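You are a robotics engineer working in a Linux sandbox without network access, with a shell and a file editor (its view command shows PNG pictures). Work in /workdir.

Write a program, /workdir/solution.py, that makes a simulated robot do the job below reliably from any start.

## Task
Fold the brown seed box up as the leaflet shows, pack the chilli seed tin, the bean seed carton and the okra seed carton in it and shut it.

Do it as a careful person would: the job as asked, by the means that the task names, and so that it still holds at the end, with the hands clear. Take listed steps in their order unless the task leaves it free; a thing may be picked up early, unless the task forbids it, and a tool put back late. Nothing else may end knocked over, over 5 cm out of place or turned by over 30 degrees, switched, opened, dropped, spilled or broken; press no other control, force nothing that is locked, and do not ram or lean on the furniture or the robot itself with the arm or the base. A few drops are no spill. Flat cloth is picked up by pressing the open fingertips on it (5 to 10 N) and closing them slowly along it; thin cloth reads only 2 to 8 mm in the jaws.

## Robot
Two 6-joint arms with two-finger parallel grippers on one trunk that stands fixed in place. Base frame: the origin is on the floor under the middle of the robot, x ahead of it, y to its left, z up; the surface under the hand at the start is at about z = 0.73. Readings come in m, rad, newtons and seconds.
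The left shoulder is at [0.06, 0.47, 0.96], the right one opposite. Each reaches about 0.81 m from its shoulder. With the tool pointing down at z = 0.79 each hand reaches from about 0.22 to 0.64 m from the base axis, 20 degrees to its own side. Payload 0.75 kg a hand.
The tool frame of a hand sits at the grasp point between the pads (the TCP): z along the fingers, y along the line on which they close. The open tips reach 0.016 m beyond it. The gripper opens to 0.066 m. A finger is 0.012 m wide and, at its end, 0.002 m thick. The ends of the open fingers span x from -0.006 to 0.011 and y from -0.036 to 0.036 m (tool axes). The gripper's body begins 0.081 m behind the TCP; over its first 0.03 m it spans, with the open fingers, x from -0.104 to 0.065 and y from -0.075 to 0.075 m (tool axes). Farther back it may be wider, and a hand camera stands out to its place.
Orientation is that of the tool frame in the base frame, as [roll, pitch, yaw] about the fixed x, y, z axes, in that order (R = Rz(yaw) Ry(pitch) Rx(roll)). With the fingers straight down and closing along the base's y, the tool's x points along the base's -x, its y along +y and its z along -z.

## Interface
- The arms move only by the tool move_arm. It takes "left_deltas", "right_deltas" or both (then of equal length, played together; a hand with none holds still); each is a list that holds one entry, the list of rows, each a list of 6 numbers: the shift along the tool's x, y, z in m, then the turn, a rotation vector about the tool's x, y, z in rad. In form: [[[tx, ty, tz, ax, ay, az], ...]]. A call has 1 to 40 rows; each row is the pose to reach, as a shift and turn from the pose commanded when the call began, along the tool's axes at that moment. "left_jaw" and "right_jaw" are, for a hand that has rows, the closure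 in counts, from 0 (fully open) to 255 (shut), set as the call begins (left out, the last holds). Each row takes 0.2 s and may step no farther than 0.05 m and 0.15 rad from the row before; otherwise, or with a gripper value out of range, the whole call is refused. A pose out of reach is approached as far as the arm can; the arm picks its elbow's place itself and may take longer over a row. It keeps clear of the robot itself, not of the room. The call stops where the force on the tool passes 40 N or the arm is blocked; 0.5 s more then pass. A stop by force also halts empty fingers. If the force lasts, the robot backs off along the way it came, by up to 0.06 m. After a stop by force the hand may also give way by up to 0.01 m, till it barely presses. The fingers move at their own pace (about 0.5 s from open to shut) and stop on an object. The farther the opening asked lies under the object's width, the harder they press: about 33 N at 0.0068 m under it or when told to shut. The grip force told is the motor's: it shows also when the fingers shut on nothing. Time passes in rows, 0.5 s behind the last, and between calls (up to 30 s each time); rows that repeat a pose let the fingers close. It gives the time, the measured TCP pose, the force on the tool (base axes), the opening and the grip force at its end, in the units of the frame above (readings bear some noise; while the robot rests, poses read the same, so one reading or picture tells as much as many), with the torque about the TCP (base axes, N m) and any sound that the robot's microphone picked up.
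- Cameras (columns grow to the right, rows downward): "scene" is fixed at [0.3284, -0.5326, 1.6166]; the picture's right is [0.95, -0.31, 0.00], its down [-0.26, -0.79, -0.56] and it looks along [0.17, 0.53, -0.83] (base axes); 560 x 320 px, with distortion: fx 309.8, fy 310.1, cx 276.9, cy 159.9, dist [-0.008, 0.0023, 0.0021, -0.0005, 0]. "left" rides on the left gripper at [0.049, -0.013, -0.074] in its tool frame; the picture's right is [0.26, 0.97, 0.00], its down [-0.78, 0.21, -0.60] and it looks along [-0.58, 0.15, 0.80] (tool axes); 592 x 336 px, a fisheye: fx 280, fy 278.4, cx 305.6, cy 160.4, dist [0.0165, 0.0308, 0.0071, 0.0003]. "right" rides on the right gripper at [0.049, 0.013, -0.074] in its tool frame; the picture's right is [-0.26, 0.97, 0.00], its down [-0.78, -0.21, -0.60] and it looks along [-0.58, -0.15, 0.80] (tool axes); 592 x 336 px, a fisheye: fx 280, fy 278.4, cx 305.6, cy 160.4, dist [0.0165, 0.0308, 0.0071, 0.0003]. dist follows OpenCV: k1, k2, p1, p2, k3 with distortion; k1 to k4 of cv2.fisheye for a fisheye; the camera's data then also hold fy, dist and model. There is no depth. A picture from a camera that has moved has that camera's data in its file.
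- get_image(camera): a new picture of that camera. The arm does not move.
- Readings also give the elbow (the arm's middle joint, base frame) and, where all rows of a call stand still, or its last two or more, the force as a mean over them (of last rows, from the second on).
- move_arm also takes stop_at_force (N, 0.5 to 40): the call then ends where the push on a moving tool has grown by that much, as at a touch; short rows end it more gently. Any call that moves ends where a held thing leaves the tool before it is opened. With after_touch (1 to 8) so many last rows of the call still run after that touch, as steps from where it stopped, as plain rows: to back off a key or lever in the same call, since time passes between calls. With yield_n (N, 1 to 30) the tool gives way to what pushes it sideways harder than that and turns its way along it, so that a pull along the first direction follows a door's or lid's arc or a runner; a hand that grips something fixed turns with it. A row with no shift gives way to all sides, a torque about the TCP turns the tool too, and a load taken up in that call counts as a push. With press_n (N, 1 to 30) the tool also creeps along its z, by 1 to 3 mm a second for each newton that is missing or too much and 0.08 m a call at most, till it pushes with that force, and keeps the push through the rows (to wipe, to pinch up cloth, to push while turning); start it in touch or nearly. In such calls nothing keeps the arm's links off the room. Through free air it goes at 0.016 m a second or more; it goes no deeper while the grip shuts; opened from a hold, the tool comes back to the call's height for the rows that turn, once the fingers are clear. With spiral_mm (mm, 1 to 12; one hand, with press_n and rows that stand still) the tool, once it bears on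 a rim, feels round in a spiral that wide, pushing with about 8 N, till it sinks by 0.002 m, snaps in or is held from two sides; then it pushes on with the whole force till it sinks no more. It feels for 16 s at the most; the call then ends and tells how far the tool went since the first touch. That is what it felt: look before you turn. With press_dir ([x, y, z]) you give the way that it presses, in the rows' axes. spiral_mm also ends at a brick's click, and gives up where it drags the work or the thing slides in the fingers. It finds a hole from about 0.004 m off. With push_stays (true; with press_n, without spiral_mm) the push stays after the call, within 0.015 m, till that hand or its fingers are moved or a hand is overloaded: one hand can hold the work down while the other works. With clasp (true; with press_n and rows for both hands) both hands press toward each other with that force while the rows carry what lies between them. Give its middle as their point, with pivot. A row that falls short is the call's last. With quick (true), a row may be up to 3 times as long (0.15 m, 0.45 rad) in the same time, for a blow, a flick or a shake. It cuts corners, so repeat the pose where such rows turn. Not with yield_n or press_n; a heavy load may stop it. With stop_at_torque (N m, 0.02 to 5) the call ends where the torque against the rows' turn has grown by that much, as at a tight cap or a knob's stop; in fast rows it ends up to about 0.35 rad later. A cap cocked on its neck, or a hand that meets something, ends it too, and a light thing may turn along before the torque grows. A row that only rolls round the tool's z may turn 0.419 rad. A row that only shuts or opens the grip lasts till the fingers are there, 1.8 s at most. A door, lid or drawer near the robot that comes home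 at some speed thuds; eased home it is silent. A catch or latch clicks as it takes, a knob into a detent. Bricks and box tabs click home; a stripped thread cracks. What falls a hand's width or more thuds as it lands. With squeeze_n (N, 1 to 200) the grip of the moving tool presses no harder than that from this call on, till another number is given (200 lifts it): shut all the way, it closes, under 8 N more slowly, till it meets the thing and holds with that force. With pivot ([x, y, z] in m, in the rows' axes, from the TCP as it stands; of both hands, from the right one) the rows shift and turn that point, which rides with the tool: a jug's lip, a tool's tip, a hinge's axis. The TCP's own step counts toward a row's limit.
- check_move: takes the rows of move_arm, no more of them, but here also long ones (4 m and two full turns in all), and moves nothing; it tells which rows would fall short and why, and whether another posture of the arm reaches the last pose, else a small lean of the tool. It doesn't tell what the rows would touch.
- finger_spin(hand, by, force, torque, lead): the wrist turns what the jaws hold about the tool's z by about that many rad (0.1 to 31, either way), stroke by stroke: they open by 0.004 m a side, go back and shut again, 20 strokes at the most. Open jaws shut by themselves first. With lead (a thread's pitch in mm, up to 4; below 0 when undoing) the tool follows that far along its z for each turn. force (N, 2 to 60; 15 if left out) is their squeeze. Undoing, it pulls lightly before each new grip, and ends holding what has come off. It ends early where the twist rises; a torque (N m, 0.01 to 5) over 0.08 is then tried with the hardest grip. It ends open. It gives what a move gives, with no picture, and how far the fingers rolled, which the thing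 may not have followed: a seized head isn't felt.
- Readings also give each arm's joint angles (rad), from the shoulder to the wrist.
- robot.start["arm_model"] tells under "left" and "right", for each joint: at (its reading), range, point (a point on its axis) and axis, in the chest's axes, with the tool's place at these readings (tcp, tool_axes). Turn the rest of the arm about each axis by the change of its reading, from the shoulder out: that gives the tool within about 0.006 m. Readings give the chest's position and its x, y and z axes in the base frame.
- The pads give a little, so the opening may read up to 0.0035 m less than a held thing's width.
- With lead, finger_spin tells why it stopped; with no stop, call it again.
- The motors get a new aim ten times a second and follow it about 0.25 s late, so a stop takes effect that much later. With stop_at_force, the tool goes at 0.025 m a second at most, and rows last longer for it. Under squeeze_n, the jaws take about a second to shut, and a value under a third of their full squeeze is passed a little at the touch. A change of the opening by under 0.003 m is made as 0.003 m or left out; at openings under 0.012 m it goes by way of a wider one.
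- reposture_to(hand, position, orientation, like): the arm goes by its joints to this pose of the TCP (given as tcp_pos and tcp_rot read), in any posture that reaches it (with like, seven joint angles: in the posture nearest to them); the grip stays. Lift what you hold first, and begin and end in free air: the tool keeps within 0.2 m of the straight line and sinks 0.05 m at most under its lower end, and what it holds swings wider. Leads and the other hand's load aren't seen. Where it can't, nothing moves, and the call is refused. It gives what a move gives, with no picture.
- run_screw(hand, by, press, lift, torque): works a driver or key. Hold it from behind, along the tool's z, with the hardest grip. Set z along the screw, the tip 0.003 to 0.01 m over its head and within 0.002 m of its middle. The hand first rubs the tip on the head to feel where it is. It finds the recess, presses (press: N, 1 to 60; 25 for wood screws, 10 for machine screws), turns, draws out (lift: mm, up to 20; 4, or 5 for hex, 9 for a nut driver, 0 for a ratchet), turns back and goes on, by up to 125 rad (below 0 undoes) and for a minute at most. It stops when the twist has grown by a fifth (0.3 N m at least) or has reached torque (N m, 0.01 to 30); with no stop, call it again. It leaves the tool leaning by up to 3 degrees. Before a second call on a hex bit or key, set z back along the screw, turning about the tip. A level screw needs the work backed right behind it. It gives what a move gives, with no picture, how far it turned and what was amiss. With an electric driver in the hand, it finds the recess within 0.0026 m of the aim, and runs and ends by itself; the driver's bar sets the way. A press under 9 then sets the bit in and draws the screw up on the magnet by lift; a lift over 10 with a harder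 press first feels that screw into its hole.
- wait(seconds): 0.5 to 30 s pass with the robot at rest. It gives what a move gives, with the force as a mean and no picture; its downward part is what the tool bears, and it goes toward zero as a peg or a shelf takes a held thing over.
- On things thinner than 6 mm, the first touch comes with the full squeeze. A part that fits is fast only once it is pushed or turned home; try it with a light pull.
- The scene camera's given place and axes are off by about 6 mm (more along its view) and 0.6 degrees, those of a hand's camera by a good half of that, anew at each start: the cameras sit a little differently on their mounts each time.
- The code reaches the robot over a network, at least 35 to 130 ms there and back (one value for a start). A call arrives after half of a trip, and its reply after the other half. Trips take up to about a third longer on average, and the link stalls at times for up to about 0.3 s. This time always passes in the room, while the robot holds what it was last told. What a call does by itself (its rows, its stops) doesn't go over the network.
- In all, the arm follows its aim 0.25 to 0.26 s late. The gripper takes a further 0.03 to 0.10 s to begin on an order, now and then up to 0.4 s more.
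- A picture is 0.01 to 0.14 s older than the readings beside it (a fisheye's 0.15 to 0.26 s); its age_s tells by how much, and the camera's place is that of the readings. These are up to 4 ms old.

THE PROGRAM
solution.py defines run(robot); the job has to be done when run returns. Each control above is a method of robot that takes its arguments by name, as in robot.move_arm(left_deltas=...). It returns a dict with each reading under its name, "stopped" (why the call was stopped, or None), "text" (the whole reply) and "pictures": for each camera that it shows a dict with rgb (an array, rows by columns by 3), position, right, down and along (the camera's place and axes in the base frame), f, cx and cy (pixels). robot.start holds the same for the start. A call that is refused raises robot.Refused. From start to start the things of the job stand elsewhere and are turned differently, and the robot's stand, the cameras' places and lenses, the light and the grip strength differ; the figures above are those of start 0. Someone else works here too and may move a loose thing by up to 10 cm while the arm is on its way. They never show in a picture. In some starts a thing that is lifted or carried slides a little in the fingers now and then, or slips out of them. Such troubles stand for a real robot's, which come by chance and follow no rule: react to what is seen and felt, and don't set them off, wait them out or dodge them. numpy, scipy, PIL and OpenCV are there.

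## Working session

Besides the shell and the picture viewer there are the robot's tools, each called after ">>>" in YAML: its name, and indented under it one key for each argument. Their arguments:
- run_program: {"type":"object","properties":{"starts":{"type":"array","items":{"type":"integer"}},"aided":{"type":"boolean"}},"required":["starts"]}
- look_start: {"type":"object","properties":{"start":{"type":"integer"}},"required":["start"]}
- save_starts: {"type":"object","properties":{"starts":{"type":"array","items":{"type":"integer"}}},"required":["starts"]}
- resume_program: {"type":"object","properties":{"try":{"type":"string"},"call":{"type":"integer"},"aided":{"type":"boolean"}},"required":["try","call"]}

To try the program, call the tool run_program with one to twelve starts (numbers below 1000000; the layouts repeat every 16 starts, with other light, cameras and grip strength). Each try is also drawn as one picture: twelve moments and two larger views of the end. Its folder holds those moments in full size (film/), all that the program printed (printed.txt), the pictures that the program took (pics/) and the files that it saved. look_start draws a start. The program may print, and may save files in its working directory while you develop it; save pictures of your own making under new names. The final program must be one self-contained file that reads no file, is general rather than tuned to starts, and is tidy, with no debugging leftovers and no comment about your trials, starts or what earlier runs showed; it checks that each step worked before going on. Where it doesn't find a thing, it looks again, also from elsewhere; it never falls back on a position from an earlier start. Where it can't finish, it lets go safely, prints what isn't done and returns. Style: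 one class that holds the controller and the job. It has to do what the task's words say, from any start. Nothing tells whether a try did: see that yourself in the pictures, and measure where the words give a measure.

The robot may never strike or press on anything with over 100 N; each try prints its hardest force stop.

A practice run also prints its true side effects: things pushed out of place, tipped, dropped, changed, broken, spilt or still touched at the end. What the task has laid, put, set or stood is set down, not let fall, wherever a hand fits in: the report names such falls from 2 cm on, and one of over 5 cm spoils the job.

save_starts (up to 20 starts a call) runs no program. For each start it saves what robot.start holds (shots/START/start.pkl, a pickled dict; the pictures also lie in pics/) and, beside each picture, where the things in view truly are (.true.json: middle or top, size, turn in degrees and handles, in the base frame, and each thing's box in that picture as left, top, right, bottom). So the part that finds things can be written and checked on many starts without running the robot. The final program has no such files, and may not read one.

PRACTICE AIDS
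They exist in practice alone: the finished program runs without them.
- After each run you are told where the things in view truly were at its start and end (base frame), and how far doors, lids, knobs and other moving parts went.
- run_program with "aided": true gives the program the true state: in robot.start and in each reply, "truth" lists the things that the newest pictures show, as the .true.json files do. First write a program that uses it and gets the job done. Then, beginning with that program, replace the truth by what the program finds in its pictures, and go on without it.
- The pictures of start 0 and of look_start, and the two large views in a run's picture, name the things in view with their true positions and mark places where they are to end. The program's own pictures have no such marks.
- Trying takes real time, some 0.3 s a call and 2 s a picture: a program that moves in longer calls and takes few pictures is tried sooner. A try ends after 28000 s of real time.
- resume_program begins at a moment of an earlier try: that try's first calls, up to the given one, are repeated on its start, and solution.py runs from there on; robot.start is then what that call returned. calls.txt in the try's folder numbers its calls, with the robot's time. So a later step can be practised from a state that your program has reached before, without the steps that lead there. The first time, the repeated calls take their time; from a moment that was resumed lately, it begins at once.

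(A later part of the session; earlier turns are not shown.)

```bash
cd /workdir && cat src/p1.py src/p2.py
```

```text
"""Folds the brown seed box, packs the tin and both cartons into it and shuts it.

Lengths are in mm and angles in degrees (joints in rad). The world frame is the base frame lowered
onto the table top. The box frame has its origin under the middle of the box's floor, y toward the
lid and z up; the right hand works on its +x side and the left hand, mirrored, on its -x side.
"""
import itertools
from contextlib import contextmanager
from functools import partial
from types import SimpleNamespace

import cv2
import numpy as np
from scipy.linalg import block_diag
from scipy.spatial.transform import Rotation

LEFT, RIGHT = -1, 1
HANDS = {LEFT: "left", RIGHT: "right"}
X, Y, Z = np.eye(3)
TABLE = 730.0 * Z

# The arms: the fingertips in the tool frame, and each joint's friction band, sag and stiffness.
TIP = np.array([2.7, 0.0, 16.5])
OPEN = 66.0
JOINTS = [0, 1, 3, 4, 5, 6]
PLAY = np.array([2.6, 20.5, 7.0, 3.3, 3.1, 3.3]) * 1e-3
SAG = np.array([0.0, 3.4, 2.2, 0.0, 0.0, 0.0]) * 1e-3
STIFFNESS = np.array([150.0, 265.0, 227.0, 78.0, 37.0, 10.0])
# Spread of an arm's errors: joint zeros, camera mount (shift, turn), shoulder (shift, turn).
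ARM_SPREAD = np.repeat([2.0, 3.5, 0.3, 6.0, 0.6], [6, 3, 3, 3, 3])
# An open finger in the tool frame: three edges of its outline, and points that enclose it.
FINGER_EDGES = [((13.4, 46.3, -10), (7.6, 35.8, 17)), ((5.6, 33.2, 17), (-0.2, 33.2, 17)),
                ((-2.15, 33.2, 17), (-15, 36.7, -20))]
FINGER_PARTS = [[(8, 33, 17), (8, 36, 17), (-2, 33, 17), (-27, 38, -45), (21, 60, -45), (-34, 38, -80), (21, 60, -90)],
                [(0, 40, -38), (22, 40, -42), (14, 76, -36), (24, 76, -42), (27, 76, -90), (0, 76, -110)]]

# What is packed: its size, shape and colour, and its place and turn in the box.
ITEMS = {
    "okra seed carton": SimpleNamespace(size=(60, 40, 20), round=False, colour="yellow", place=(-40, -20), turn=0),
    "bean seed carton": SimpleNamespace(size=(75, 45, 20), round=False, colour="green", place=(38, 0), turn=90),
    "chilli seed tin": SimpleNamespace(size=(51, 51, 20), round=True, colour="red", place=(-33, 34), turn=90),
}
# The width of the tin's round label; a carton's top and its white label, in shares of its size.
TIN_LABEL = 44.0
CARTON_PRINT = np.array([[(-0.5, -0.5), (0.5, -0.5), (0.5, 0.5), (-0.5, 0.5)],
                         [(-0.44, -0.42), (0.44, -0.42), (0.44, 0.07), (-0.44, 0.07)]])

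# Where the arms best reach the box (x, y, yaw) for each part of the job, and how near to that it has to be.
TRAY_SITE, PACK_SITE, SHUT_SITE = (378, 28, -105), (360, 20, -102), (390, 80, -182)
SIDE_SITES = {LEFT: (385, 45, -108), RIGHT: (385, 10, -72)}
LID_SITES = {RIGHT: (335, 85, -112), LEFT: (330, 70, -102)}
NEAR = np.array([11, 18, 4])
# A box frame that stands on the robot itself, with y straight ahead.
AHEAD = (0, 0, -90)
# Points of the box frame up to which the fingers need the table free when they go under the lid.
ELBOW_ROOM = [(150, 300, 0), (190, 200, 0), (-190, 200, 0)]

# The part of the table that is searched, as a map of square cells.
CELL = 4.0
GRID = np.stack(np.meshgrid(np.arange(0, 900, CELL), np.arange(-600, 600, CELL), 0, indexing="ij"), -1)[:, :, 0]


def vec(*values):
    return np.array(values, float)


def unit(v):
    return v / np.linalg.norm(v, axis=-1, keepdims=True)


def sin(angle):
    return np.sin(np.radians(angle))


def cos(angle):
    return np.cos(np.radians(angle))


def wrap(angle, period=360):
    return (angle + period / 2) % period - period / 2


def rot(turn):
    """The matrix of a rotation vector given in degrees."""
    return cv2.Rodrigues(np.radians(np.asarray(turn, float)))[0]


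def turn_of(matrix):
    """The rotation vector of a matrix, in degrees."""
    return Rotation.from_matrix(matrix).as_rotvec(degrees=True)


def tool(tilt, heading=0, roll=0, lean=0):
    """Tool axes for the right hand in the box frame.

    The fingers tilt from straight down toward -x (heading 0) or +y (heading 90). They close in that
    upright plane at roll 0 and across it at roll 90, camera on top. Lean then swings them toward +y.
    """
    down = np.c_[-Y, -X, -Z]
    return rot(X * lean) @ rot(-Z * heading) @ rot(Y * tilt) @ down @ rot(Z * roll)


def fork(tilt, face):
    """Tilted tool axes whose fingers lie as flat as they can on both sides of a panel that looks toward face."""
    return tool(tilt, roll=np.degrees(np.arctan2(face[1], face[2] * sin(tilt))))


def blank():
    """The panels: parent, hinge point, hinge axis, flat outline and the kind of each of its sides.

    A side is a cut edge (c), a fold (f) or of no use to the eye (-).
    """
    def strip(half, near, far):
        return [(-half, near), (half, near), (half, far), (-half, far)]

    table = {
        "floor": (None, (0, 0), X, strip(91.5, -71.5, 71.5), "----"),
        "front wall": ("floor", (0, -71.5), -X, strip(89, -119.5, -71.5), "f-f-"),
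        "wall top": ("front wall", (0, -119.5), -X, strip(88.2, -126.5, -119.5), "----"),
        "inner wall": ("wall top", (0, -126.5), -X, strip(88.2, -171.5, -126.5), "ccfc"),
        "back wall": ("floor", (0, 71.5), X, strip(89, 71.5, 119.5), "f---"),
        "lid": ("back wall", (0, 119.5), X, strip(87, 119.5, 252.5), "f---"),
        "flap": ("lid", (0, 252.5), X, [(-82, 252.5), (82, 252.5), (70.5, 292.5), (-70.5, 292.5)], "fccc"),
    }
    for s, hand in HANDS.items():
        half = {
            "side": ("floor", (91.5 * s, 0), -s * Y, [(91.5, -68), (138.7, -68), (138.7, 68), (91.5, 68)], "-c-f"),
            "front ear": (f"{hand} side", (0, -68), -X,
                          [(94, -126.7), (127.5, -126.7), (138.7, -106.5), (138.7, -68), (94, -68)], "cccf-"),
            "back ear": (f"{hand} side", (0, 68), X,
                         [(94, 68), (138.7, 68), (138.7, 103), (127.5, 124.6), (94, 124.6)], "fcc--"),
            "wing": ("lid", (87 * s, 0), -s * Y,
                     [(87, 126), (96, 126.5), (106, 135), (115.6, 147.5), (126.3, 170), (126.3, 231), (87, 246.5)],
                     "--ccccf"),
        }
        for name, (parent, hinge, axis, outline, kinds) in half.items():
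            table[f"{hand} {name}"] = (parent, hinge, axis, np.multiply(outline, (s, 1)), kinds)

    panels = {}
    for name, (parent, hinge, axis, outline, kinds) in table.items():
        corners = np.c_[outline, np.full(len(outline), 1.5)]
        sides = np.roll(corners, -1, 0) - corners
        outward = unit(np.cross(sides, Z))
        outward *= np.sign(outward[0] @ (corners[0] - corners.mean(0)))
        marks = [(corner + side * t, out, kind == "c")
                 for corner, side, out, kind in zip(corners, sides, outward, kinds) if kind != "-"
                 for t in np.linspace(0, 1, 2 * round(np.linalg.norm(side) / 7) + 1)[1::2]]
        points, normals, cut = (np.array(column) for column in zip(*marks)) if marks else (None,) * 3
        panels[name] = SimpleNamespace(parent=parent, hinge=vec(*hinge, 1.5), axis=axis, corners=corners,
                                       outward=outward, points=points, normals=normals, cut=cut)
    return panels


PANELS = blank()
HINGES = list(PANELS)[1:]
FLAT = np.vstack([panel.corners for panel in PANELS.values()])
COMPASS = np.c_[cos(np.arange(0, 360, 10)), sin(np.arange(0, 360, 10))]
EDGED = [name for name in HINGES if PANELS[name].points is not None]
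FRONT = ("front wall", "wall top", "inner wall")
SIDES = {s: f"{hand} side" for s, hand in HANDS.items()}
EARS = {(s, end): f"{HANDS[s]} {'front' if end < 0 else 'back'} ear" for end in (-1, 1) for s in (RIGHT, LEFT)}


def placed(pose, folds):
    """For each panel the turn and shift that take it from the flat blank into the world."""
    frames = {"floor": (rot(Z * pose[2]), vec(pose[0], pose[1], 0))}
    for name in HINGES:
        panel = PANELS[name]
        axes, origin = frames[panel.parent]
        bend = rot(panel.axis * folds[name])
        frames[name] = (axes @ bend, origin + axes @ (panel.hinge - bend @ panel.hinge))
    return frames


def beyond(hinges):
    """The panels that move with these hinges."""
    names = set(hinges)
    for name in HINGES:
        if PANELS[name].parent in names:
            names.add(name)
    return names


def corners_of(pose, folds):
    return np.vstack([PANELS[name].corners @ axes.T + origin for name, (axes, origin) in placed(pose, folds).items()])


def swing(way, angle):
    """The direction of a panel that lay flat along way and is folded up by angle. Its inner face looks 90 further."""
    return way * cos(angle) + Z * sin(angle)


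def on_front(wall, top, inner, along, off=0):
    """A point along the inner wall, off its middle toward the inner face, with the three front creases so bent."""
    return (vec(0, -71.5, 1.5) + 48 * swing(-Y, wall) + 7 * swing(-Y, wall + top)
            + along * swing(-Y, wall + top + inner) + off * swing(-Y, wall + top + inner + 90))


def on_lid(wall, lid, along, off=0):
    """A point along the lid, off its middle toward the inner face, with the two back creases so bent."""
    return vec(0, 71.5, 1.5) + 48 * swing(Y, wall) + along * swing(Y, wall + lid) + off * swing(Y, wall + lid + 90)


def clearance(poses, outline, points):
    """For each pose of a convex outline, how far the nearest of the points lies outside it."""
    poses = np.asarray(poses, float)
    offsets = points[:, :2] @ (1, 1j) - (poses[..., :2] @ (1, 1j))[..., None]
    local = offsets * np.exp(-1j * np.radians(poses[..., 2:]))
    gap = np.full(local.shape, -np.inf)
    for way, extent in zip(COMPASS, (outline[:, :2] @ COMPASS.T).max(0)):
        gap = np.maximum(gap, local.real * way[0] + local.imag * way[1] - extent)
    return gap.min(-1, initial=np.inf)


def edge_points(frames, names):
    return np.vstack([PANELS[name].points @ frames[name][0].T + frames[name][1] for name in names])


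def card_depth(frames, eye, rays):
    """How far each unit ray runs from the eye before it meets the card; infinite if it misses."""
    depth = np.full(len(rays), np.inf)
    for name, (axes, origin) in frames.items():
        panel = PANELS[name]
        start, along = (eye - origin) @ axes, rays @ axes
        run = (1.5 - start[2]) / (along[:, 2] + 1e-12)
        inside = (start + along * run[:, None]) @ panel.outward.T < (panel.corners * panel.outward).sum(1)
        depth = np.where(inside.all(1) & (run > 0), np.minimum(depth, run), depth)
    return depth


def project(lens, camera, points):
    """The pixels of points in a hand's fisheye camera, which stands at camera = (place, axes)."""
    v = (points - camera[0]) @ camera[1]
    radius = np.hypot(v[..., 0], v[..., 1]) + 1e-9
    angle = np.arctan2(radius, v[..., 2])
    bent = angle * np.polyval([*lens.dist[::-1], 1], angle ** 2)
    return v[..., :2] * (bent / radius)[..., None] * lens.focal + lens.centre


def rays_of(lens, camera, pixels):
    """The unit rays through pixels of a hand's camera, in the world."""
    flat = (pixels - lens.centre) / lens.focal
    angles = np.linspace(0, 1.4, 100)
    angle = np.interp(np.linalg.norm(flat, axis=1), angles * np.polyval([*lens.dist[::-1], 1], angles ** 2), angles)
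    return np.c_[unit(flat) * np.sin(angle)[:, None], np.cos(angle)] @ camera[1].T


def sample(image, pixels):
    """The values of an image at fractional pixels; zero outside it."""
    grid = np.clip(pixels, -9, 4000).astype(np.float32).reshape(-1, pixels.shape[-2], 2)
    return cv2.remap(image, grid, None, cv2.INTER_LINEAR).reshape(pixels.shape[:-1] + image.shape[2:])


def filtered(profiles, kernel):
    return np.lib.stride_tricks.sliding_window_view(profiles, len(kernel), axis=-1) @ kernel


def peaks(curves):
    """The place (from the middle) and the height of each row's highest point."""
    rows, best = np.arange(len(curves)), curves[:, 1:-1].argmax(1) + 1
    before, top, after = curves[rows, best - 1], curves[rows, best], curves[rows, best + 1]
    fraction = np.clip(0.5 * (after - before) / np.maximum(2 * top - before - after, 1e-9), -1, 1)
    return best + fraction - (curves.shape[1] - 1) / 2, top


def solve(residuals, start, mean, weight, scale, noise=1.0, rounds=3):
    """Robust least squares with a Gaussian prior. Gives the solution and its information matrix."""
    x = np.array(start, float)
    for _ in range(rounds):
        r = residuals(x)
        jacobian = np.array([residuals(x + step * 1e-3) - r for step in np.eye(len(x))]).T * 1e3
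        trust = 1 / (scale ** 2 + r ** 2) / noise ** 2
        information = jacobian.T @ (jacobian * trust[:, None]) + weight
        x -= np.linalg.solve(information, jacobian.T @ (trust * r) + weight @ (x - mean))
    return x, information


class SeedBoxJob:
    """The controller of both arms and the job. A RuntimeError means that an action has miscarried."""

    def __init__(self, robot):
        self.robot = robot
        self.reply = robot.start
        self.clicks = 0
        self.arms = {}
        for s in HANDS:
            self.set_up_arm(s)
        self.pose = None
        self.folds = dict.fromkeys(HINGES, 0.0)
        self.creased = []
        self.views = []
        self.items = {}
        self.obstacles = None
        self.table_edge = None
        self.locked = False

    # ---------------------------------------------------------------- the arms

    def set_up_arm(self, s):
        model, picture = self.reply["arm_model"][HANDS[s]], self.reply["pictures"][HANDS[s]]
        chest = np.array(self.reply["chest position"]) * 1e3 - TABLE
        place, axes = self.reading(s)
        camera_axes = rot(turn_of(np.c_[picture["right"], picture["down"], picture["along"]]))
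        arm = self.arms[s] = SimpleNamespace(
            zero=np.array(model["at"])[JOINTS], limits=np.array(model["range"])[JOINTS].T,
            points=np.array(model["point"])[JOINTS] * 1e3 + chest, axes=unit(np.array(model["axis"])[JOINTS]),
            tcp=np.array(model["tcp"]) * 1e3 + chest, tool=rot(turn_of(np.array(model["tool_axes"]).T)),
            mount=((np.array(picture["position"]) * 1e3 - TABLE - place) @ axes, axes.T @ camera_axes),
            lens=SimpleNamespace(focal=vec(picture["f"], picture["fy"]), centre=vec(picture["cx"], picture["cy"]),
                                 dist=np.array(picture["dist"])),
            errors=np.zeros(18), certainty=np.diag(ARM_SPREAD ** -2), clear=None,
            command=(place, axes), slack=np.zeros(6), settled=0, jaws=OPEN)
        arm.joints = self.read_joints(s)
        arm.aim = (*self.tip(s), np.zeros(3))

    def reading(self, s):
        place, angles = self.reply[f"{HANDS[s]}_tcp_pos"], self.reply[f"{HANDS[s]}_tcp_rot"]
        return np.array(place) * 1e3 - TABLE, Rotation.from_euler("xyz", angles).as_matrix()

    def width(self, s):
        return self.reply[f"{HANDS[s]}_gripper_width"] * 1e3

    def read_joints(self, s):
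        return self.inverse(s, *self.reading(s), np.array(self.reply[f"{HANDS[s]}_joint angles"])[JOINTS])[0]

    def forward(self, s, joints):
        """The TCP's place and axes by the arm's model, with the joints' points and axes."""
        arm = self.arms[s]
        turn, shift, points, axes = np.eye(3), np.zeros(3), [], []
        for point, axis, angle in zip(arm.points, arm.axes, np.degrees(joints - arm.zero)):
            points.append(turn @ point + shift)
            axes.append(turn @ axis)
            turn = turn @ rot(axis * angle)
            shift = points[-1] - turn @ point
        return turn @ arm.tcp + shift, turn @ arm.tool, np.array(points), np.array(axes)

    def inverse(self, s, place, axes, joints):
        for _ in range(40):
            tcp, now, points, joint_axes = self.forward(s, joints)
            miss = np.r_[(place - tcp) / 1e3, np.radians(turn_of(axes @ now.T))]
            if np.abs(miss).max() < 2e-5:
                return joints, True
            jacobian = np.c_[np.cross(joint_axes, tcp - points) / 1e3, joint_axes]
            step = np.linalg.solve(jacobian @ jacobian.T + 1e-6 * np.eye(6), jacobian @ miss)
            joints = np.clip(joints + step * min(1, 0.3 / np.abs(step).max()), *self.arms[s].limits)
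        return joints, False

    def true_tool(self, s, joints, errors):
        """Where the TCP truly is at these joint readings."""
        shoulder, tilt = self.arms[s].points[1], rot(errors[15:])
        place, axes = self.forward(s, joints + np.radians(errors[:6]))[:2]
        return shoulder + errors[12:15] + tilt @ (place - shoulder), tilt @ axes

    def tip(self, s, joints=None):
        """The point between the fingertips and the tool's axes."""
        place, axes = self.true_tool(s, self.read_joints(s) if joints is None else joints, self.arms[s].errors)
        return place + axes @ TIP, axes

    def joints_for(self, s, tip, axes, near):
        """The joint readings that truly bring the fingertips to this pose, or None."""
        arm = self.arms[s]
        shoulder, tilt, offsets = arm.points[1], rot(arm.errors[15:]), np.radians(arm.errors[:6])
        place = shoulder + (tip - axes @ TIP - shoulder - arm.errors[12:15]) @ tilt
        joints, reached = self.inverse(s, place, tilt.T @ axes, near + offsets)
        return joints - offsets if reached else None

    def posture_for(self, s, tip, axes):
        """Like joints_for, but always with the wrist bent downward, wherever the arm now is."""
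        for roll in (0, 2, -2):
            joints = self.joints_for(s, tip, axes, vec(0.8, 0.5, 1.3, 0, 1.2, roll))
            if joints is not None and joints[4] > 0:
                return joints
        return None

    def command_for(self, s, joints, slack, force):
        """The pose to ask for so that the soft joints come to rest here while the fingers exert force."""
        tcp, _, points, axes = self.forward(s, joints)
        links = ((1, (points[1] + points[2]) / 2, 7.85), (2, (points[2] + points[4]) / 2, 7.26),
                 (5, (points[4] + tcp) / 2, 7.36))
        gravity = sum((np.arange(6) <= last) * np.cross(axes, middle - points)[:, 2] * weight
                      for last, middle, weight in links) / 1e3
        push = np.cross(axes, tcp - points) @ force / 1e3
        return self.forward(s, joints + slack * PLAY + gravity * SAG + push / STIFFNESS)[:2]

    # ---------------------------------------------------------------- motion

    @staticmethod
    def interpolate(starts, paths, shift, turn, least=1):
        """Cuts the hands' paths, leg by leg and in step with each other, into short rows."""
        rows, now = {s: [] for s in paths}, dict(starts)
        for leg in range(max(map(len, paths.values()))):
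            ends = {s: path[min(leg, len(path) - 1)] for s, path in paths.items()}
            turns = {s: turn_of(now[s][1].T @ ends[s][1]) for s in paths}
            count = max(least, *(int(max(np.linalg.norm(ends[s][0] - now[s][0]) / shift,
                                         np.linalg.norm(turns[s]) / turn)) + 1 for s in paths))
            for s, end in ends.items():
                for t in np.arange(1, count + 1) / count:
                    row = [a + (b - a) * t for a, b in zip(now[s], end)]
                    row[1] = now[s][1] @ rot(turns[s] * t)
                    rows[s].append(tuple(row))
                now[s] = end
        return rows

    def play(self, rows, jaws, settle, pace=45, **options):
        """Sends rows of (fingertip place, tool axes, force) to the arms.

        With settle the hands end in free air, and what they then miss corrects later commands.
        """
        commands, ends = {s: [] for s in rows}, {}
        for s, path in rows.items():
            joints, slack = self.arms[s].joints, self.arms[s].slack
            for tip, axes, force in path:
                before, joints = joints, self.joints_for(s, tip, axes, joints)
                if joints is None:
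                    raise RuntimeError(f"the {HANDS[s]} hand cannot reach {tip.round()}")
                slack = np.clip(slack + (joints - before) / 0.002, -1, 1)
                commands[s].append(self.command_for(s, joints, slack, force))
            ends[s] = joints, slack, path[-1]
        commands = self.interpolate({s: self.arms[s].command for s in rows}, commands, pace, 8)
        for first in range(0, max(map(len, commands.values())), 40):
            self.send({s: path[first:first + 40] for s, path in commands.items()}, jaws, options)
        for s in rows:
            arm = self.arms[s]
            arm.joints, arm.slack, arm.aim = ends[s]
            if settle:
                arm.settled += 1
                gain = max(0.3, 1 / arm.settled)
                wanted, got = self.forward(s, arm.joints), self.reading(s)
                arm.command = (arm.command[0] + gain * (got[0] - wanted[0]),
                               rot(gain * turn_of(got[1] @ wanted[1].T)) @ arm.command[1])

    def send(self, commands, jaws, options):
        call = {"squeeze_n": 200, **options} if 0 in jaws.values() else dict(options)
        for s, path in commands.items():
            place, axes = self.arms[s].command
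            call[f"{HANDS[s]}_deltas"] = [[np.r_[(p - place) @ axes / 1e3, np.radians(turn_of(axes.T @ a))].tolist()
                                           for p, a in path]]
            if jaws.get(s) is not None:
                self.arms[s].jaws = jaws[s]
                call[f"{HANDS[s]}_jaw"] = int(np.clip(round(255 * (1 - jaws[s] / OPEN)), 0, 255))
        try:
            self.reply = self.robot.move_arm(**call)
        except self.robot.Refused as refusal:
            raise RuntimeError(f"a move was refused: {refusal}") from None
        self.clicks += self.reply["text"].count("click")
        for s, path in commands.items():
            self.arms[s].command = path[-1]
        short = [line for line in self.reply["text"].splitlines() if "out of reach" in line]
        if self.reply["stopped"] or short:
            for s, arm in self.arms.items():
                arm.command, arm.joints, arm.settled = self.reading(s), self.read_joints(s), 0
                arm.aim = (*self.tip(s), np.zeros(3))
            raise RuntimeError(f"a move was cut short: {self.reply['stopped'] or short[0]}")

    def move(self, paths, jaws=None, step=25, least=1, hold=0, settle=False, **options):
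        """Leads one hand or both through their poses along straight lines."""
        rows = self.interpolate({s: self.arms[s].aim for s in paths}, paths, step, 6, least)
        self.play({s: path + path[-1:] * (hold + settle) for s, path in rows.items()}, jaws or {}, settle, **options)

    def go(self, s, *path, jaws=None, **options):
        self.move({s: path}, {s: jaws}, **options)

    def travel(self, goals, jaws=None):
        """Takes one hand or both through free air to a pose, evenly in their joints; they roll while high."""
        ends = {s: self.posture_for(s, *goal[:2]) for s, goal in goals.items()}
        count = 1
        for s, end in ends.items():
            if end is None:
                raise RuntimeError(f"the {HANDS[s]} hand cannot reach {goals[s][0].round()}")
            way = [self.tip(s, joints) for joints in np.linspace(self.arms[s].joints, end, 6)]
            for (a, a_axes), (b, b_axes) in zip(way, way[1:]):
                count = max(count, np.linalg.norm(b - a) / 6.5, np.linalg.norm(turn_of(a_axes.T @ b_axes)) / 1.4)
        rows = {}
        for s, end in ends.items():
            start, shares = self.arms[s].joints, np.linspace(np.zeros(6), 1, int(count) + 2)[1:]
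            rising = goals[s][0][2] > self.arms[s].aim[0][2]
            shares[:, 5] = shares[:, 5] ** 2 if rising else 1 - (1 - shares[:, 5]) ** 2
            rows[s] = [(*self.tip(s, joints), np.zeros(3)) for joints in start + (end - start) * shares] + [goals[s]]
        self.play(rows, jaws or {}, True)

    def wait(self, seconds):
        self.reply = self.robot.wait(seconds=seconds)
        self.clicks += self.reply["text"].count("click")

    def at(self, s, point, axes, force=0, pose=None):
        """The world pose for one given in the box frame, mirrored for the left hand.

        A plain number for the force presses straight down.
        """
        pose = self.pose if pose is None else pose
        turn = rot(Z * pose[2]) @ np.diag([s, 1, 1])
        force = -force * Z if np.isscalar(force) else force
        return vec(pose[0], pose[1], 0) + turn @ point, turn @ axes @ np.diag([1, s, 1]), turn @ force

    def finger(self, s, point, axes, opening, force=0):
        """Like at, but for the inner face of the lower finger of a hand that is open so wide."""
        return self.at(s, point + axes[:, 1] * opening / 2, axes, force)

    def aside(self, s):
        """A pose in which the hand is out of the way."""
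        return self.at(s, (250, 360, 200), tool(10, roll=-45), pose=AHEAD)

    def pin(self, s, force):
        """Lowers the shut fingers from where they hover and presses the card onto the table with them."""
        place, axes, _ = self.arms[s].aim
        spot, slack = place * (1, 1, 0), np.zeros(3)
        self.go(s, (spot + 15 * Z, axes, slack), jaws=0, settle=True)
        self.go(s, (spot + 3 * Z, axes, slack), (spot + 3 * Z, axes, -force * Z), least=2)

    def rise(self, *hands, height=95, jaws=None):
        """Takes the load off the hands and lifts them straight up."""
        paths = {}
        for s in hands:
            place, axes, _ = self.arms[s].aim
            paths[s] = [(place + up * Z, axes, np.zeros(3)) for up in (0, 6, max(height - place[2], 10))]
        self.move(paths, dict.fromkeys(hands, jaws), least=2 if jaws is None else 3)

    def withdraw(self, s, jaws):
        """Opens the fingers so wide and draws them back along themselves."""
        place, axes, _ = self.arms[s].aim
        self.go(s, *((place - back * axes[:, 2], axes, np.zeros(3)) for back in (0, 8, 75)), jaws=jaws, least=3)

    def let_go(self):
        """Frees the hands from whatever they hold or touch: both at once, else one by one."""
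        for hands in ((LEFT, RIGHT), (LEFT,), (RIGHT,)):
            try:
                self.rise(*hands, height=140, jaws=min(max(map(self.width, hands)) + 12, OPEN))
                if len(hands) == 2:
                    return
            except RuntimeError as trouble:
                print(f"While letting go, {trouble}.")
```

```bash
cd /workdir && cat src/p3.py src/p4.py src/p5.py
```

```text
    # ---------------------------------------------------------------- seeing

    def snap(self, s):
        """A picture of a hand's camera, with the logarithms of its brightness and of red over green and blue."""
        rgb = np.asarray(self.robot.get_image(camera=HANDS[s])["pictures"][HANDS[s]]["rgb"], np.uint8)
        smooth = cv2.GaussianBlur(rgb.astype(np.float32), (0, 0), 0.7) + 8
        return SimpleNamespace(s=s, joints=self.read_joints(s), rgb=rgb, light=np.log(smooth.mean(2) + 8),
                               redness=np.log(smooth[..., 0] / smooth[..., 1]),
                               warmth=np.log(smooth[..., 0] / smooth[..., 2]))

    def mount(self, s, error):
        place, axes = self.arms[s].mount
        return place + error[:3], rot(error[3:]) @ axes

    def camera(self, view, errors=None):
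        errors = self.arms[view.s].errors if errors is None else errors
        tcp, axes = self.true_tool(view.s, view.joints, errors)
        place, turn = self.mount(view.s, errors[6:12])
        return tcp + axes @ place, axes @ turn

    def find_fingers(self, s, views):
        """Learns how the camera sits on the hand from the open fingers' outline, and which pixels they hide."""
        arm = self.arms[s]
        light = np.median([view.light for view in views if view.s == s], 0).astype(np.float32)
        edges = [np.multiply(edge, (1, side, 1))[::side] for edge in FINGER_EDGES for side in (1, -1)]
        points = np.vstack([np.linspace(a, b, 11)[1:-1] for a, b in edges])
        along = np.repeat([unit(b - a) for a, b in edges], 9, 0)
        error, prior = np.zeros(6), np.diag(ARM_SPREAD[6:12] ** -2)
        for reach in (22, 16, 10, 6, 4):
            pixels = project(arm.lens, self.mount(s, error), points)
            across = unit(project(arm.lens, self.mount(s, error), points + along) - pixels)[:, ::-1] * (-1, 1)
            profiles = sample(light, pixels[:, None] + across[:, None] * np.arange(-reach - 2, reach + 3)[:, None])
            offsets = peaks(filtered(profiles if reach > 6 else np.exp(profiles), vec(-1, -2, 0, 2, 1)))[0]
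            error, information = solve(
                lambda e: ((project(arm.lens, self.mount(s, e), points) - pixels) * across).sum(1) - offsets,
                error, 0, prior, reach / 8)
        arm.errors[6:12], arm.certainty[6:12, 6:12] = error, information
        hidden = np.zeros(light.shape, np.uint8)
        for part, side in itertools.product(FINGER_PARTS, (1, -1)):
            corners = np.multiply(part, (1, side, 1))
            pixels = project(arm.lens, self.mount(s, error), (corners + corners[:, None]).reshape(-1, 3) / 2)
            cv2.fillConvexPoly(hidden, cv2.convexHull(pixels.astype(np.int32)), 1)
        arm.clear = 1 - cv2.dilate(hidden, np.ones((9, 9))).astype(np.float32)

    def develop(self, view):
        """Maps a view onto the table, takes the wood's colour out of it and rates each pixel as card (-1 to 1)."""
        arm = self.arms[view.s]
        view.cells = project(arm.lens, self.camera(view), GRID)
        view.seen = sample(arm.clear, view.cells) > 0.99
        table = view.seen & (np.abs(GRID[..., 0] - 480) < 180) & (np.abs(GRID[..., 1]) < 480)
        wood, card = np.percentile(sample(view.warmth, view.cells)[table], (30, 95))
        view.warmth -= wood
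        view.redness -= np.percentile(sample(view.redness, view.cells)[table], 30)
        contrast = np.clip(card - wood, 0.2, 0.42)
        card = np.clip(2 * view.warmth / contrast - 1, -1, 1)
        view.layers = np.dstack([view.light / contrast, view.warmth / contrast, card, arm.clear]).astype(np.float32)

    def search(self, views, yaws):
        """Finds the box roughly: where its shadows, cast from the cameras onto the table, best cover card."""
        frames, span = placed(self.pose, self.folds), 100
        steps = np.arange(-span, span + 1) * CELL
        patch = np.stack(np.meshgrid(steps + self.pose[0], steps + self.pose[1], 0, indexing="ij"), -1).reshape(-1, 3)
        pairs = []
        for view in views:
            eye = self.camera(view)[0]
            shadow = np.isfinite(card_depth(frames, eye, unit(patch - eye))).reshape(len(steps), -1).astype(np.float32)
            pairs.append((np.pad(sample(view.layers, view.cells)[..., 2] * view.seen, span),
                          2 * shadow - cv2.dilate(shadow, np.ones((17, 17)))))
        found = []
        for yaw in yaws:
            turn = cv2.getRotationMatrix2D((span, span), float(yaw - self.pose[2]), 1)
            score = sum(cv2.matchTemplate(card, cv2.warpAffine(shape, turn, shape.shape), cv2.TM_CCORR)
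                        for card, shape in pairs)
            found.append((score.max(), *GRID.reshape(-1, 3)[score.argmax(), :2], yaw))
        self.pose = vec(*max(found)[1:])

    def match(self, view, camera, frames, names, reach):
        """Seeks the named panels' edges across themselves, up to reach pixels from where they should be.

        Far searches follow only the outline against the table. Gives, for each point that is in sight,
        its pixel, the way across, how far that way the edge lies and how distinct it is (0 to 1).
        """
        lens, eye = self.arms[view.s].lens, camera[0]
        points = edge_points(frames, names)
        outward = np.vstack([PANELS[name].normals @ frames[name][0].T for name in names])
        face = np.vstack([np.tile(frames[name][0][:, 2], (len(PANELS[name].cut), 1)) for name in names])
        cut = np.concatenate([PANELS[name].cut for name in names])
        rays, along = unit(points - eye), np.cross(face, outward)
        away = unit(np.cross(rays, along))
        away *= np.sign((away * outward).sum(1))[:, None]
        rim = cut & ((outward * rays).sum(1) < 0)
        shown = points + away * np.where(cut, ~rim * np.abs((away * face).sum(1)), 1)[:, None] * 1.5
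        outline = np.isinf(card_depth(frames, eye, unit(points + 4 * away - eye)))
        outline &= np.isinf(card_depth(frames, eye, unit(points + 11 * away - eye)))
        in_sight = card_depth(frames, eye, unit(points + 2 * away - eye)) > np.linalg.norm(points - eye, axis=1) + 4

        pixels = project(lens, camera, shown)
        lengthwise = project(lens, camera, shown + along) - pixels
        across = unit(lengthwise)[:, ::-1] * (-1, 1)
        across *= np.sign(((project(lens, camera, shown + away) - pixels) * across).sum(1))[:, None]
        lines = pixels[:, None] + across[:, None] * np.arange(-reach - 4, reach + 5)[:, None]
        strips = sample(view.layers, lines + lengthwise[:, None] * np.linspace(-3, 3, 5)[:, None, None, None])
        card, clear = strips[..., 2].mean(0), filtered(strips[..., 3].min(0), np.ones(9)) > 8.9
        inner, outer = (filtered(card, vec(1, 1, 1, 0, 0, 0, 0, 0, 0)[::way] / 3) for way in (1, -1))
        if reach > 6:
            response = (inner - outer) / 2 * outline[:, None]
            nearness = 1 - 0.3 * np.linspace(-1, 1, 2 * reach + 1) ** 2
            offsets, strength = peaks(response * clear * nearness)
        else:
            change = np.hypot(np.diff(strips[..., 0]), 1.5 * np.diff(strips[..., 1].mean(0))).mean(0)
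            response = filtered(change, vec(0.1, 0.4, 0.8, 1, 1, 0.8, 0.4, 0.1)) / 1.3 - 0.15
            fitting = np.clip(np.where(outline[:, None], inner - outer, np.minimum(inner, outer) + 1), 0, 1)
            offsets, strength = peaks(response * fitting * clear)
        index = np.flatnonzero(in_sight & (cut | outline) & clear[:, reach])
        return SimpleNamespace(index=index, pixels=project(lens, camera, points[index]), across=across[index],
                               offsets=offsets[index], strength=np.clip(strength[index], 0, 1))

    def fit(self, views, reaches, names=EDGED, loose=(), calibrate=False):
        """Refines the box's pose, the loose hinges and on request the arms' errors, on the named panels' edges.

        Gives the share of the edges in sight that then lie where they should.
        """
        free = np.arange(18) if calibrate else np.arange(12, 15)
        if calibrate:
            priors = [arm.certainty for arm in self.arms.values()]
        else:
            priors = [np.eye(3) / 0.7 ** 2] * 2
        weight = block_diag(np.eye(3) / 30 ** 2, np.eye(len(loose)) / 4 ** 2, *priors)
        x = mean = np.concatenate([self.pose, [self.folds[name] for name in loose]]
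                                  + [arm.errors[free] for arm in self.arms.values()])

        def unpack(values):
            errors = {s: arm.errors.copy() for s, arm in self.arms.items()}
            for s, part in zip(errors, values[3 + len(loose):].reshape(2, -1)):
                errors[s][free] = part
            return values[:3], {**self.folds, **dict(zip(loose, values[3:]))}, errors

        def scene(values):
            pose, folds, errors = unpack(values)
            return placed(pose, folds), [self.camera(view, errors[view.s]) for view in views]

        def misses(values):
            frames, cameras = scene(values)
            points = edge_points(frames, names)
            return np.concatenate([
                ((project(self.arms[view.s].lens, camera, points[m.index]) - m.pixels) * m.across).sum(1) - m.offsets
                for view, camera, m in zip(views, cameras, matches)])

        for reach in reaches:
            frames, cameras = scene(x)
            matches = [self.match(view, camera, frames, names, reach) for view, camera in zip(views, cameras)]
            distinct = np.concatenate([m.strength for m in matches]) > 0.3
            x = solve(lambda values: misses(values)[distinct], x, mean, weight, max(0.8, reach / 4), noise=2)[0]
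        self.pose, self.folds, errors = unpack(x)
        if calibrate:
            for s, arm in self.arms.items():
                arm.errors = errors[s]
        return np.sum(distinct & (np.abs(misses(x)) < 2)) / max(len(distinct), 40)

    def scan(self, views, hinge, low, high):
        """Sets a hinge to the angle at which the edges beyond it show best."""
        names = [name for name in EDGED if name in beyond([hinge])]
        cameras = [self.camera(view) for view in views]
        angles, scores = np.arange(low, high + 1, 2.0), []
        for angle in angles:
            frames = placed(self.pose, {**self.folds, hinge: angle})
            strength = np.concatenate([self.match(view, camera, frames, names, 3).strength
                                       for view, camera in zip(views, cameras)])
            scores.append((strength - 0.4).sum() / (len(strength) + 15))
        self.folds[hinge] = angles[np.argmax(np.convolve(np.pad(scores, 1, "edge"), [1, 2, 1], "valid"))]

    def trace(self, view, item, tint, place, reach, yaws):
        """Shifts and turns an item's printed shape near the place till the tint best rises into it on all sides."""
        arm, camera, (length, width, height) = self.arms[view.s], self.camera(view), item.size
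        sunk = (camera[0] - place)[:2] * height / camera[0][2]
        half = int(46 + np.abs(sunk).max())
        steps = np.arange(-half - reach, half + reach + 1.0)
        grid = np.stack(np.meshgrid(steps + place[0], steps + place[1], height), -1)[:, :, 0]
        pixels = project(arm.lens, camera, grid)
        slopes = np.array(np.gradient(cv2.GaussianBlur(sample(tint, pixels), (0, 0), 1.0)))
        slopes *= sample(arm.clear, pixels) / np.sqrt((slopes ** 2).sum(0) + 0.025 ** 2)
        inflow = -np.gradient(slopes[0], axis=0) - np.gradient(slopes[1], axis=1)
        found = []
        for yaw in [0] if item.round else yaws:
            top, label = CARTON_PRINT * (length, width) @ rot(Z * yaw)[:2, :2].T
            parts = [COMPASS * TIN_LABEL / 2] if item.round else [np.vstack([top, top + sunk]), label]
            shape, rim = np.zeros((2 * half + 1,) * 2, np.float32), 0
            for part, value in zip(parts, (1, 0)):
                hull = cv2.convexHull(((part * 0.98 + half) * 16).astype(np.int32))
                cv2.fillConvexPoly(shape, hull, value, shift=4)
                rim += cv2.arcLength(hull, True) / 16
            _, score, _, spot = cv2.minMaxLoc(cv2.matchTemplate(inflow, shape, cv2.TM_CCORR))
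            found.append(SimpleNamespace(place=place + vec(*spot, reach) - reach, yaw=yaw, quality=score / rim))
        return max(found, key=lambda seen: seen.quality)

    def sight(self, views, name):
        """Finds an item by its colour and print. Gives its place and turn, or None."""
        item, found = ITEMS[name], []
        for view in views:
            arm, camera = self.arms[view.s], self.camera(view)
            tint = (1.4 * view.redness - 0.6 * view.warmth) * (1 if item.colour == "red" else -1)
            mask = cv2.morphologyEx((tint * arm.clear > 0.11).astype(np.uint8), cv2.MORPH_OPEN, np.ones((2, 2)))
            _, labels, stats, centres = cv2.connectedComponentsWithStats(cv2.dilate(mask, np.ones((5, 5))))
            rays = rays_of(arm.lens, camera, centres)
            distances = (camera[0][2] - item.size[2]) / np.maximum(-rays[:, 2], 1e-3)
            places = (camera[0] + rays * distances[:, None]) * (1, 1, 0)
            weights = np.bincount(labels.ravel(), (mask * (tint - 0.1)).ravel()) * (stats[:, cv2.CC_STAT_AREA] > 120)
            weights *= (rays[:, 2] < -0.5) & (np.abs(places[:, :2] - (450, 0)) < (300, 600)).all(1)
            for index in np.argsort(-weights)[:min(3, np.count_nonzero(weights))]:
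                red, green, _ = view.rgb[labels * mask == index].T
                if (np.mean(red < 0.9 * green) > 0.15) == (item.colour == "green"):
                    seen = self.trace(view, item, tint, places[index], 45, range(0, 360, 4))
                    seen = self.trace(view, item, tint, seen.place, 6, seen.yaw + np.arange(-6, 7))
                    if seen.quality > (0.6 if item.round else 0.36):
                        found.append((seen.quality - distances[index] / 2000, seen))
        return max(found, key=lambda pair: pair[0])[1] if found else None

    @staticmethod
    def find_obstacles(views):
        """Points round the things beyond the blank that are paler or bluer than the table."""
        seen = sum(view.seen.astype(int) for view in views)
        cool = sum(view.seen & (sample(view.warmth, view.cells) < -0.07) for view in views)
        mask = (2 * cool > seen) & (GRID[..., 0] > 350) & (np.abs(GRID[..., 1]) < 500)
        mask = cv2.morphologyEx(mask.astype(np.uint8), cv2.MORPH_OPEN, np.ones((4, 4)))
        rims = [rim[::3, 0] for rim in cv2.findContours(mask, cv2.RETR_EXTERNAL, cv2.CHAIN_APPROX_NONE)[0]
                if cv2.contourArea(rim) > 300]
        return np.vstack([GRID[rim[:, 1], rim[:, 0]] for rim in rims] + [np.zeros((0, 3))])

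    # ---------------------------------------------------------------- looking

    def photograph(self, poses):
        """Takes the open hands to these poses and a picture with each."""
        self.travel(poses, dict.fromkeys(poses, OPEN))
        views = [self.snap(s) for s in poses]
        for view in views:
            if self.arms[view.s].clear is not None:
                self.develop(view)
        return views

    def tour(self, stations, pose=None):
        """Pictures of both hands from each station, which is given in the box frame."""
        return [view for point, axes in stations
                for view in self.photograph({s: self.at(s, point, axes, pose=pose) for s in HANDS})]

    def interpret(self, views, doubts):
        """Updates the box's pose and folds. Doubts gives the range of each hinge that may have moved far."""
        self.fit(views, (28, 18, 10, 5), [name for name in EDGED if name not in beyond(doubts)])
        for hinge, (low, high) in doubts.items():
            self.scan(views, hinge, low, high)
        self.creased += [hinge for hinge in doubts if hinge not in self.creased]
        return self.fit(views, (5, 3, 3), loose=self.creased)

    def look(self, *outcomes, toward=0):
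        """Measures the box from both sides, so far toward the lid; from elsewhere too if it is not as expected.

        Each outcome gives the ranges in which hinges may now stand. The one that shows best is taken.
        """
        pose, folds, self.views = self.pose, self.folds, []
        frame = vec(min(pose[0], 450 - toward), np.clip(pose[1], -40, 100), np.clip(wrap(pose[2] + 90), -14, 14) - 90)
        height = 170 if folds["back wall"] < 20 else 210
        for station in (((125, toward, height), tool(8, roll=-90)),
                        ((100, toward - 30, height + 40), tool(14, roll=-20))):
            self.views += self.tour([station], frame)
            for lost in (False, True):
                found = []
                for ranges in outcomes or [{}]:
                    moved = {name: np.mean(ends) for name, ends in ranges.items() if not ends[0] - 5 < folds[name] < ends[1]}
                    self.pose, self.folds = pose, {**folds, **moved}
                    if lost:
                        self.search(self.views, pose[2] + np.arange(-42, 43, 6))
                    found.append((self.interpret(self.views, ranges), self.pose, self.folds))
                quality, self.pose, self.folds = max(found, key=lambda result: result[0])
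                if quality > 0.55:
                    return
        self.pose, self.folds = pose, folds
        raise RuntimeError("the box could not be made out")

    def survey(self):
        """Looks over the whole table, finds the things and learns roughly how far the arms' readings are off."""
        stations = [((150, 270, 280), tool(0)), ((230, 300, 270), tool(0, lean=-20, roll=35)),
                    ((170, 400, 280), tool(0, lean=16)), ((130, 440, 250), tool(14, roll=-50, lean=8)),
                    ((130, 330, 250), tool(16, roll=-80, lean=-8)), ((130, 330, 230), tool(22, roll=10))]
        for shift in (vec(0, 0, 0), vec(20, 20, -50)):
            views = self.tour([(point + shift, axes) for point, axes in stations], AHEAD)
            for s, arm in self.arms.items():
                arm.errors = np.zeros(18)
                self.find_fingers(s, views)
            for view in views:
                self.develop(view)
            self.pose = vec(400, 0, 0)
            self.search(views, range(0, 360, 6))
            if self.fit(views, (40, 28, 18, 10, 5, 3), calibrate=True) > 0.6:
                break
        else:
            raise RuntimeError("the blank could not be made out")
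        self.table_edge = corners_of(self.pose, self.folds)[:, 0].min()
        self.items = {name: self.sight(views, name) or self.seek(name) for name in ITEMS}
        points = self.find_obstacles(views)
        self.obstacles = points[[
            clearance(self.pose, FLAT, point[None]) > 5
            and all(np.linalg.norm(point - seen.place) > 75 for seen in self.items.values()) for point in points]]

    def achieve(self, what, done, action, tries=4):
        """Repeats an action, which is told the number of the try, till done() holds."""
        for attempt in range(tries):
            if done():
                return
            action(attempt)
        if not done():
            raise RuntimeError(f"{what} did not work")

    @contextmanager
    def guarded(self):
        """Frames a handling: the hands let go if it miscarries."""
        try:
            yield
        except RuntimeError as trouble:
            print(f"Letting go, as {trouble}.")
            self.let_go()

    @contextmanager
    def checked(self, *outcomes, toward=0):
        """Like guarded, and the box is measured afterward."""
        with self.guarded():
            yield
        self.look(*outcomes, toward=toward)

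    # ---------------------------------------------------------------- moving the box about

    def crowding(self, poses, outline):
        """A penalty for each pose at which the outline comes near another thing."""
        points = [self.obstacles]
        for name, seen in self.items.items():
            rim = COMPASS[::3] if ITEMS[name].round else np.clip(COMPASS[::3] * 2, -1, 1)
            points.append(seen.place + rim * ITEMS[name].size[:2] / 2 @ rot(Z * seen.yaw).T[:2])
        return np.maximum(0, 25 - clearance(poses, outline, np.vstack(points))) ** 2

    def free_site(self, site, outline):
        """The pose nearest to the site at which the outline keeps clear of other things."""
        shifts = vec(*itertools.product(range(-40, 41, 5), range(-80, 81, 10), range(-15, 16, 3)))
        costs = ((shifts / (4, 8, 2)) ** 2).sum(1) + self.crowding(site + shifts, outline) / 3
        return site + shifts[costs.argmin()]

    def plan_slide(self, goal):
        """Poses that turn the blank evenly toward the goal while its middle steers round the other things."""
        turn = wrap(goal[2] - self.pose[2])
        count = int(max(abs(turn) / 5, np.linalg.norm((goal - self.pose)[:2]) / 15)) + 2
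        places = self.pose[:2] + vec(*itertools.product(range(-200, 201, 10), repeat=2))
        places = places[(np.abs(places - goal[:2]) < np.abs(self.pose - goal)[:2] + 80).all(1)]
        strides = ((places[:, None] - places) ** 2).sum(2) / 10
        overhang = np.maximum(0, self.table_edge + 50 - places[:, 0]) ** 2
        costs, stages = ((places - self.pose[:2]) ** 2).sum(1) * 1e3, []
        for yaw in self.pose[2] + np.linspace(0, turn, count)[:-1]:
            poses = np.c_[places, np.full(len(places), yaw)]
            totals = costs + self.crowding(poses, FLAT) + overhang + strides
            stages.append((poses, totals.argmin(1)))
            costs = totals.min(1)
        path, index = [vec(*goal[:2], self.pose[2] + turn)], ((places - goal[:2]) ** 2).sum(1).argmin()
        for poses, best in stages[::-1]:
            index = best[index]
            path.insert(0, poses[index])
        return path

    def press_spots(self, path):
        """For each hand a spot of the blank that it reaches all along the path, the two well apart; or None."""
        spots = vec(*itertools.product((-70, -35, 0, 35, 70), (-150, -95, -50, 0, 50, 95, 140, 190, 235), [3]),
                    *itertools.product((-115, 115), (-95, -50, 0, 50, 95), [3]))
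        tracks = np.array([spots @ rot(Z * pose[2]).T + vec(*pose[:2], 0) for pose in path])
        handy = {}
        for s, arm in self.arms.items():
            stretch = np.linalg.norm((tracks - arm.points[1])[..., :2], axis=2)
            handy[s] = ((tracks[..., 0] > max(self.table_edge + 10, 270)) & (np.abs(stretch - 485) < 145)).all(0)
        beside = (tracks[:, :, None, 1] - tracks[:, None, :, 1]).min(0)
        apart = np.linalg.norm(spots[:, None] - spots, axis=2)
        scores = (np.minimum(apart, 300) + beside / 5) * np.outer(handy[LEFT], handy[RIGHT]) * (beside > 140)
        left, right = np.unravel_index(scores.argmax(), scores.shape)
        return {LEFT: tracks[:, left], RIGHT: tracks[:, right]} if scores.max() > 230 else None

    def slide(self, goal):
        """Slides the flat blank one stage toward the goal, under a fingertip of each hand."""
        path = self.plan_slide(goal)[:13]
        tracks = next(filter(None, (self.press_spots(path[:end]) for end in range(len(path), 1, -1))), None)
        if not tracks:
            raise RuntimeError("the blank is out of reach")
        axes = {s: self.at(s, np.zeros(3), tool(20, lean=8), pose=AHEAD)[1] for s in HANDS}
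        with self.checked(toward=20):
            self.travel({s: (tracks[s][0] + 70 * Z, axes[s], np.zeros(3)) for s in HANDS}, dict.fromkeys(HANDS, 0))
            for s in HANDS:
                self.pin(s, 16)
            self.move({s: [(point, axes[s], 6.5 * unit(point - before + 1e-6) - 16 * Z)
                           for before, point in zip(track, track[1:])] for s, track in tracks.items()}, step=10)
            self.pose = path[len(tracks[LEFT]) - 1]
            self.rise(*HANDS, height=60)

    def lay_out(self):
        """Brings the blank between the hands and learns the arms' errors closely from near views of it."""
        for _ in range(3):
            self.bring_to(SIDE_SITES[LEFT], [(-175, 0, 0)])
            pose, errors = self.pose, {s: arm.errors for s, arm in self.arms.items()}
            views = self.tour([((125, 0, 170), tool(8, roll=-90)), ((110, -90, 80), tool(8, roll=-170)),
                               ((140, 30, 70), tool(22, roll=-80)), ((105, 140, 70), tool(35, 15, roll=-30)),
                               ((120, -20, 70), tool(30)), ((90, -80, 80), tool(25, roll=80))])
            if self.fit(views, (18, 10, 5, 3, 3), calibrate=True) > 0.75:
                return
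            self.pose = pose
            for s, arm in self.arms.items():
                arm.errors = errors[s]
            self.look()
        raise RuntimeError("the views of the blank do not agree")

    def grip_wall(self, tilt):
        """Takes the front wall, or a side till that is made, in the left fingers. Gives that grip, so far lifted."""
        def grip(lift, pose=None):
            return self.at(LEFT, point + lift * Z, axes, pose=pose)

        if self.locked:
            point, axes, least = vec(3, -68, 25), tool(tilt, roll=90), 4
        else:
            angle = self.folds[SIDES[LEFT]]
            point, axes, least = vec(91.5, 0, 1.5) + 27 * swing(X, angle), tool(90 - angle), -1
        self.travel({LEFT: self.at(LEFT, point - 75 * axes[:, 2], axes), RIGHT: self.aside(RIGHT)}, {LEFT: 32, RIGHT: 0})
        self.go(LEFT, grip(0), settle=True)
        self.go(LEFT, grip(0), jaws=0, least=4)
        if not least < self.width(LEFT) < 14:
            raise RuntimeError("the wall is not in the fingers")
        return grip

    def drag(self, grip, goal):
        """Draws the gripped box to the goal."""
        way = goal - self.pose
        way[2] = wrap(way[2])
        self.go(LEFT, grip(4), least=2)
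        self.go(LEFT, *(grip(4, self.pose + way * t) for t in np.linspace(0, 1, int(abs(way[2]) / 8) + 2)),
                grip(0, goal), step=10)
        self.pose = vec(*goal)

    def bring_to(self, site, room=(), slack=1):
        """Moves the box as near to the site as other things allow, which also keep off the points in room."""
        def act(_):
            if self.folds[SIDES[LEFT]] < 38:
                return self.slide(goal)
            with self.checked():
                self.drag(self.grip_wall(6), goal)
                self.withdraw(LEFT, 30)

        goal = self.free_site(site, np.vstack([corners_of(np.zeros(3), self.folds), *room]))
        self.achieve("moving the box", lambda: np.all(np.abs(wrap(goal - self.pose)) < slack * NEAR), act, tries=8)
```

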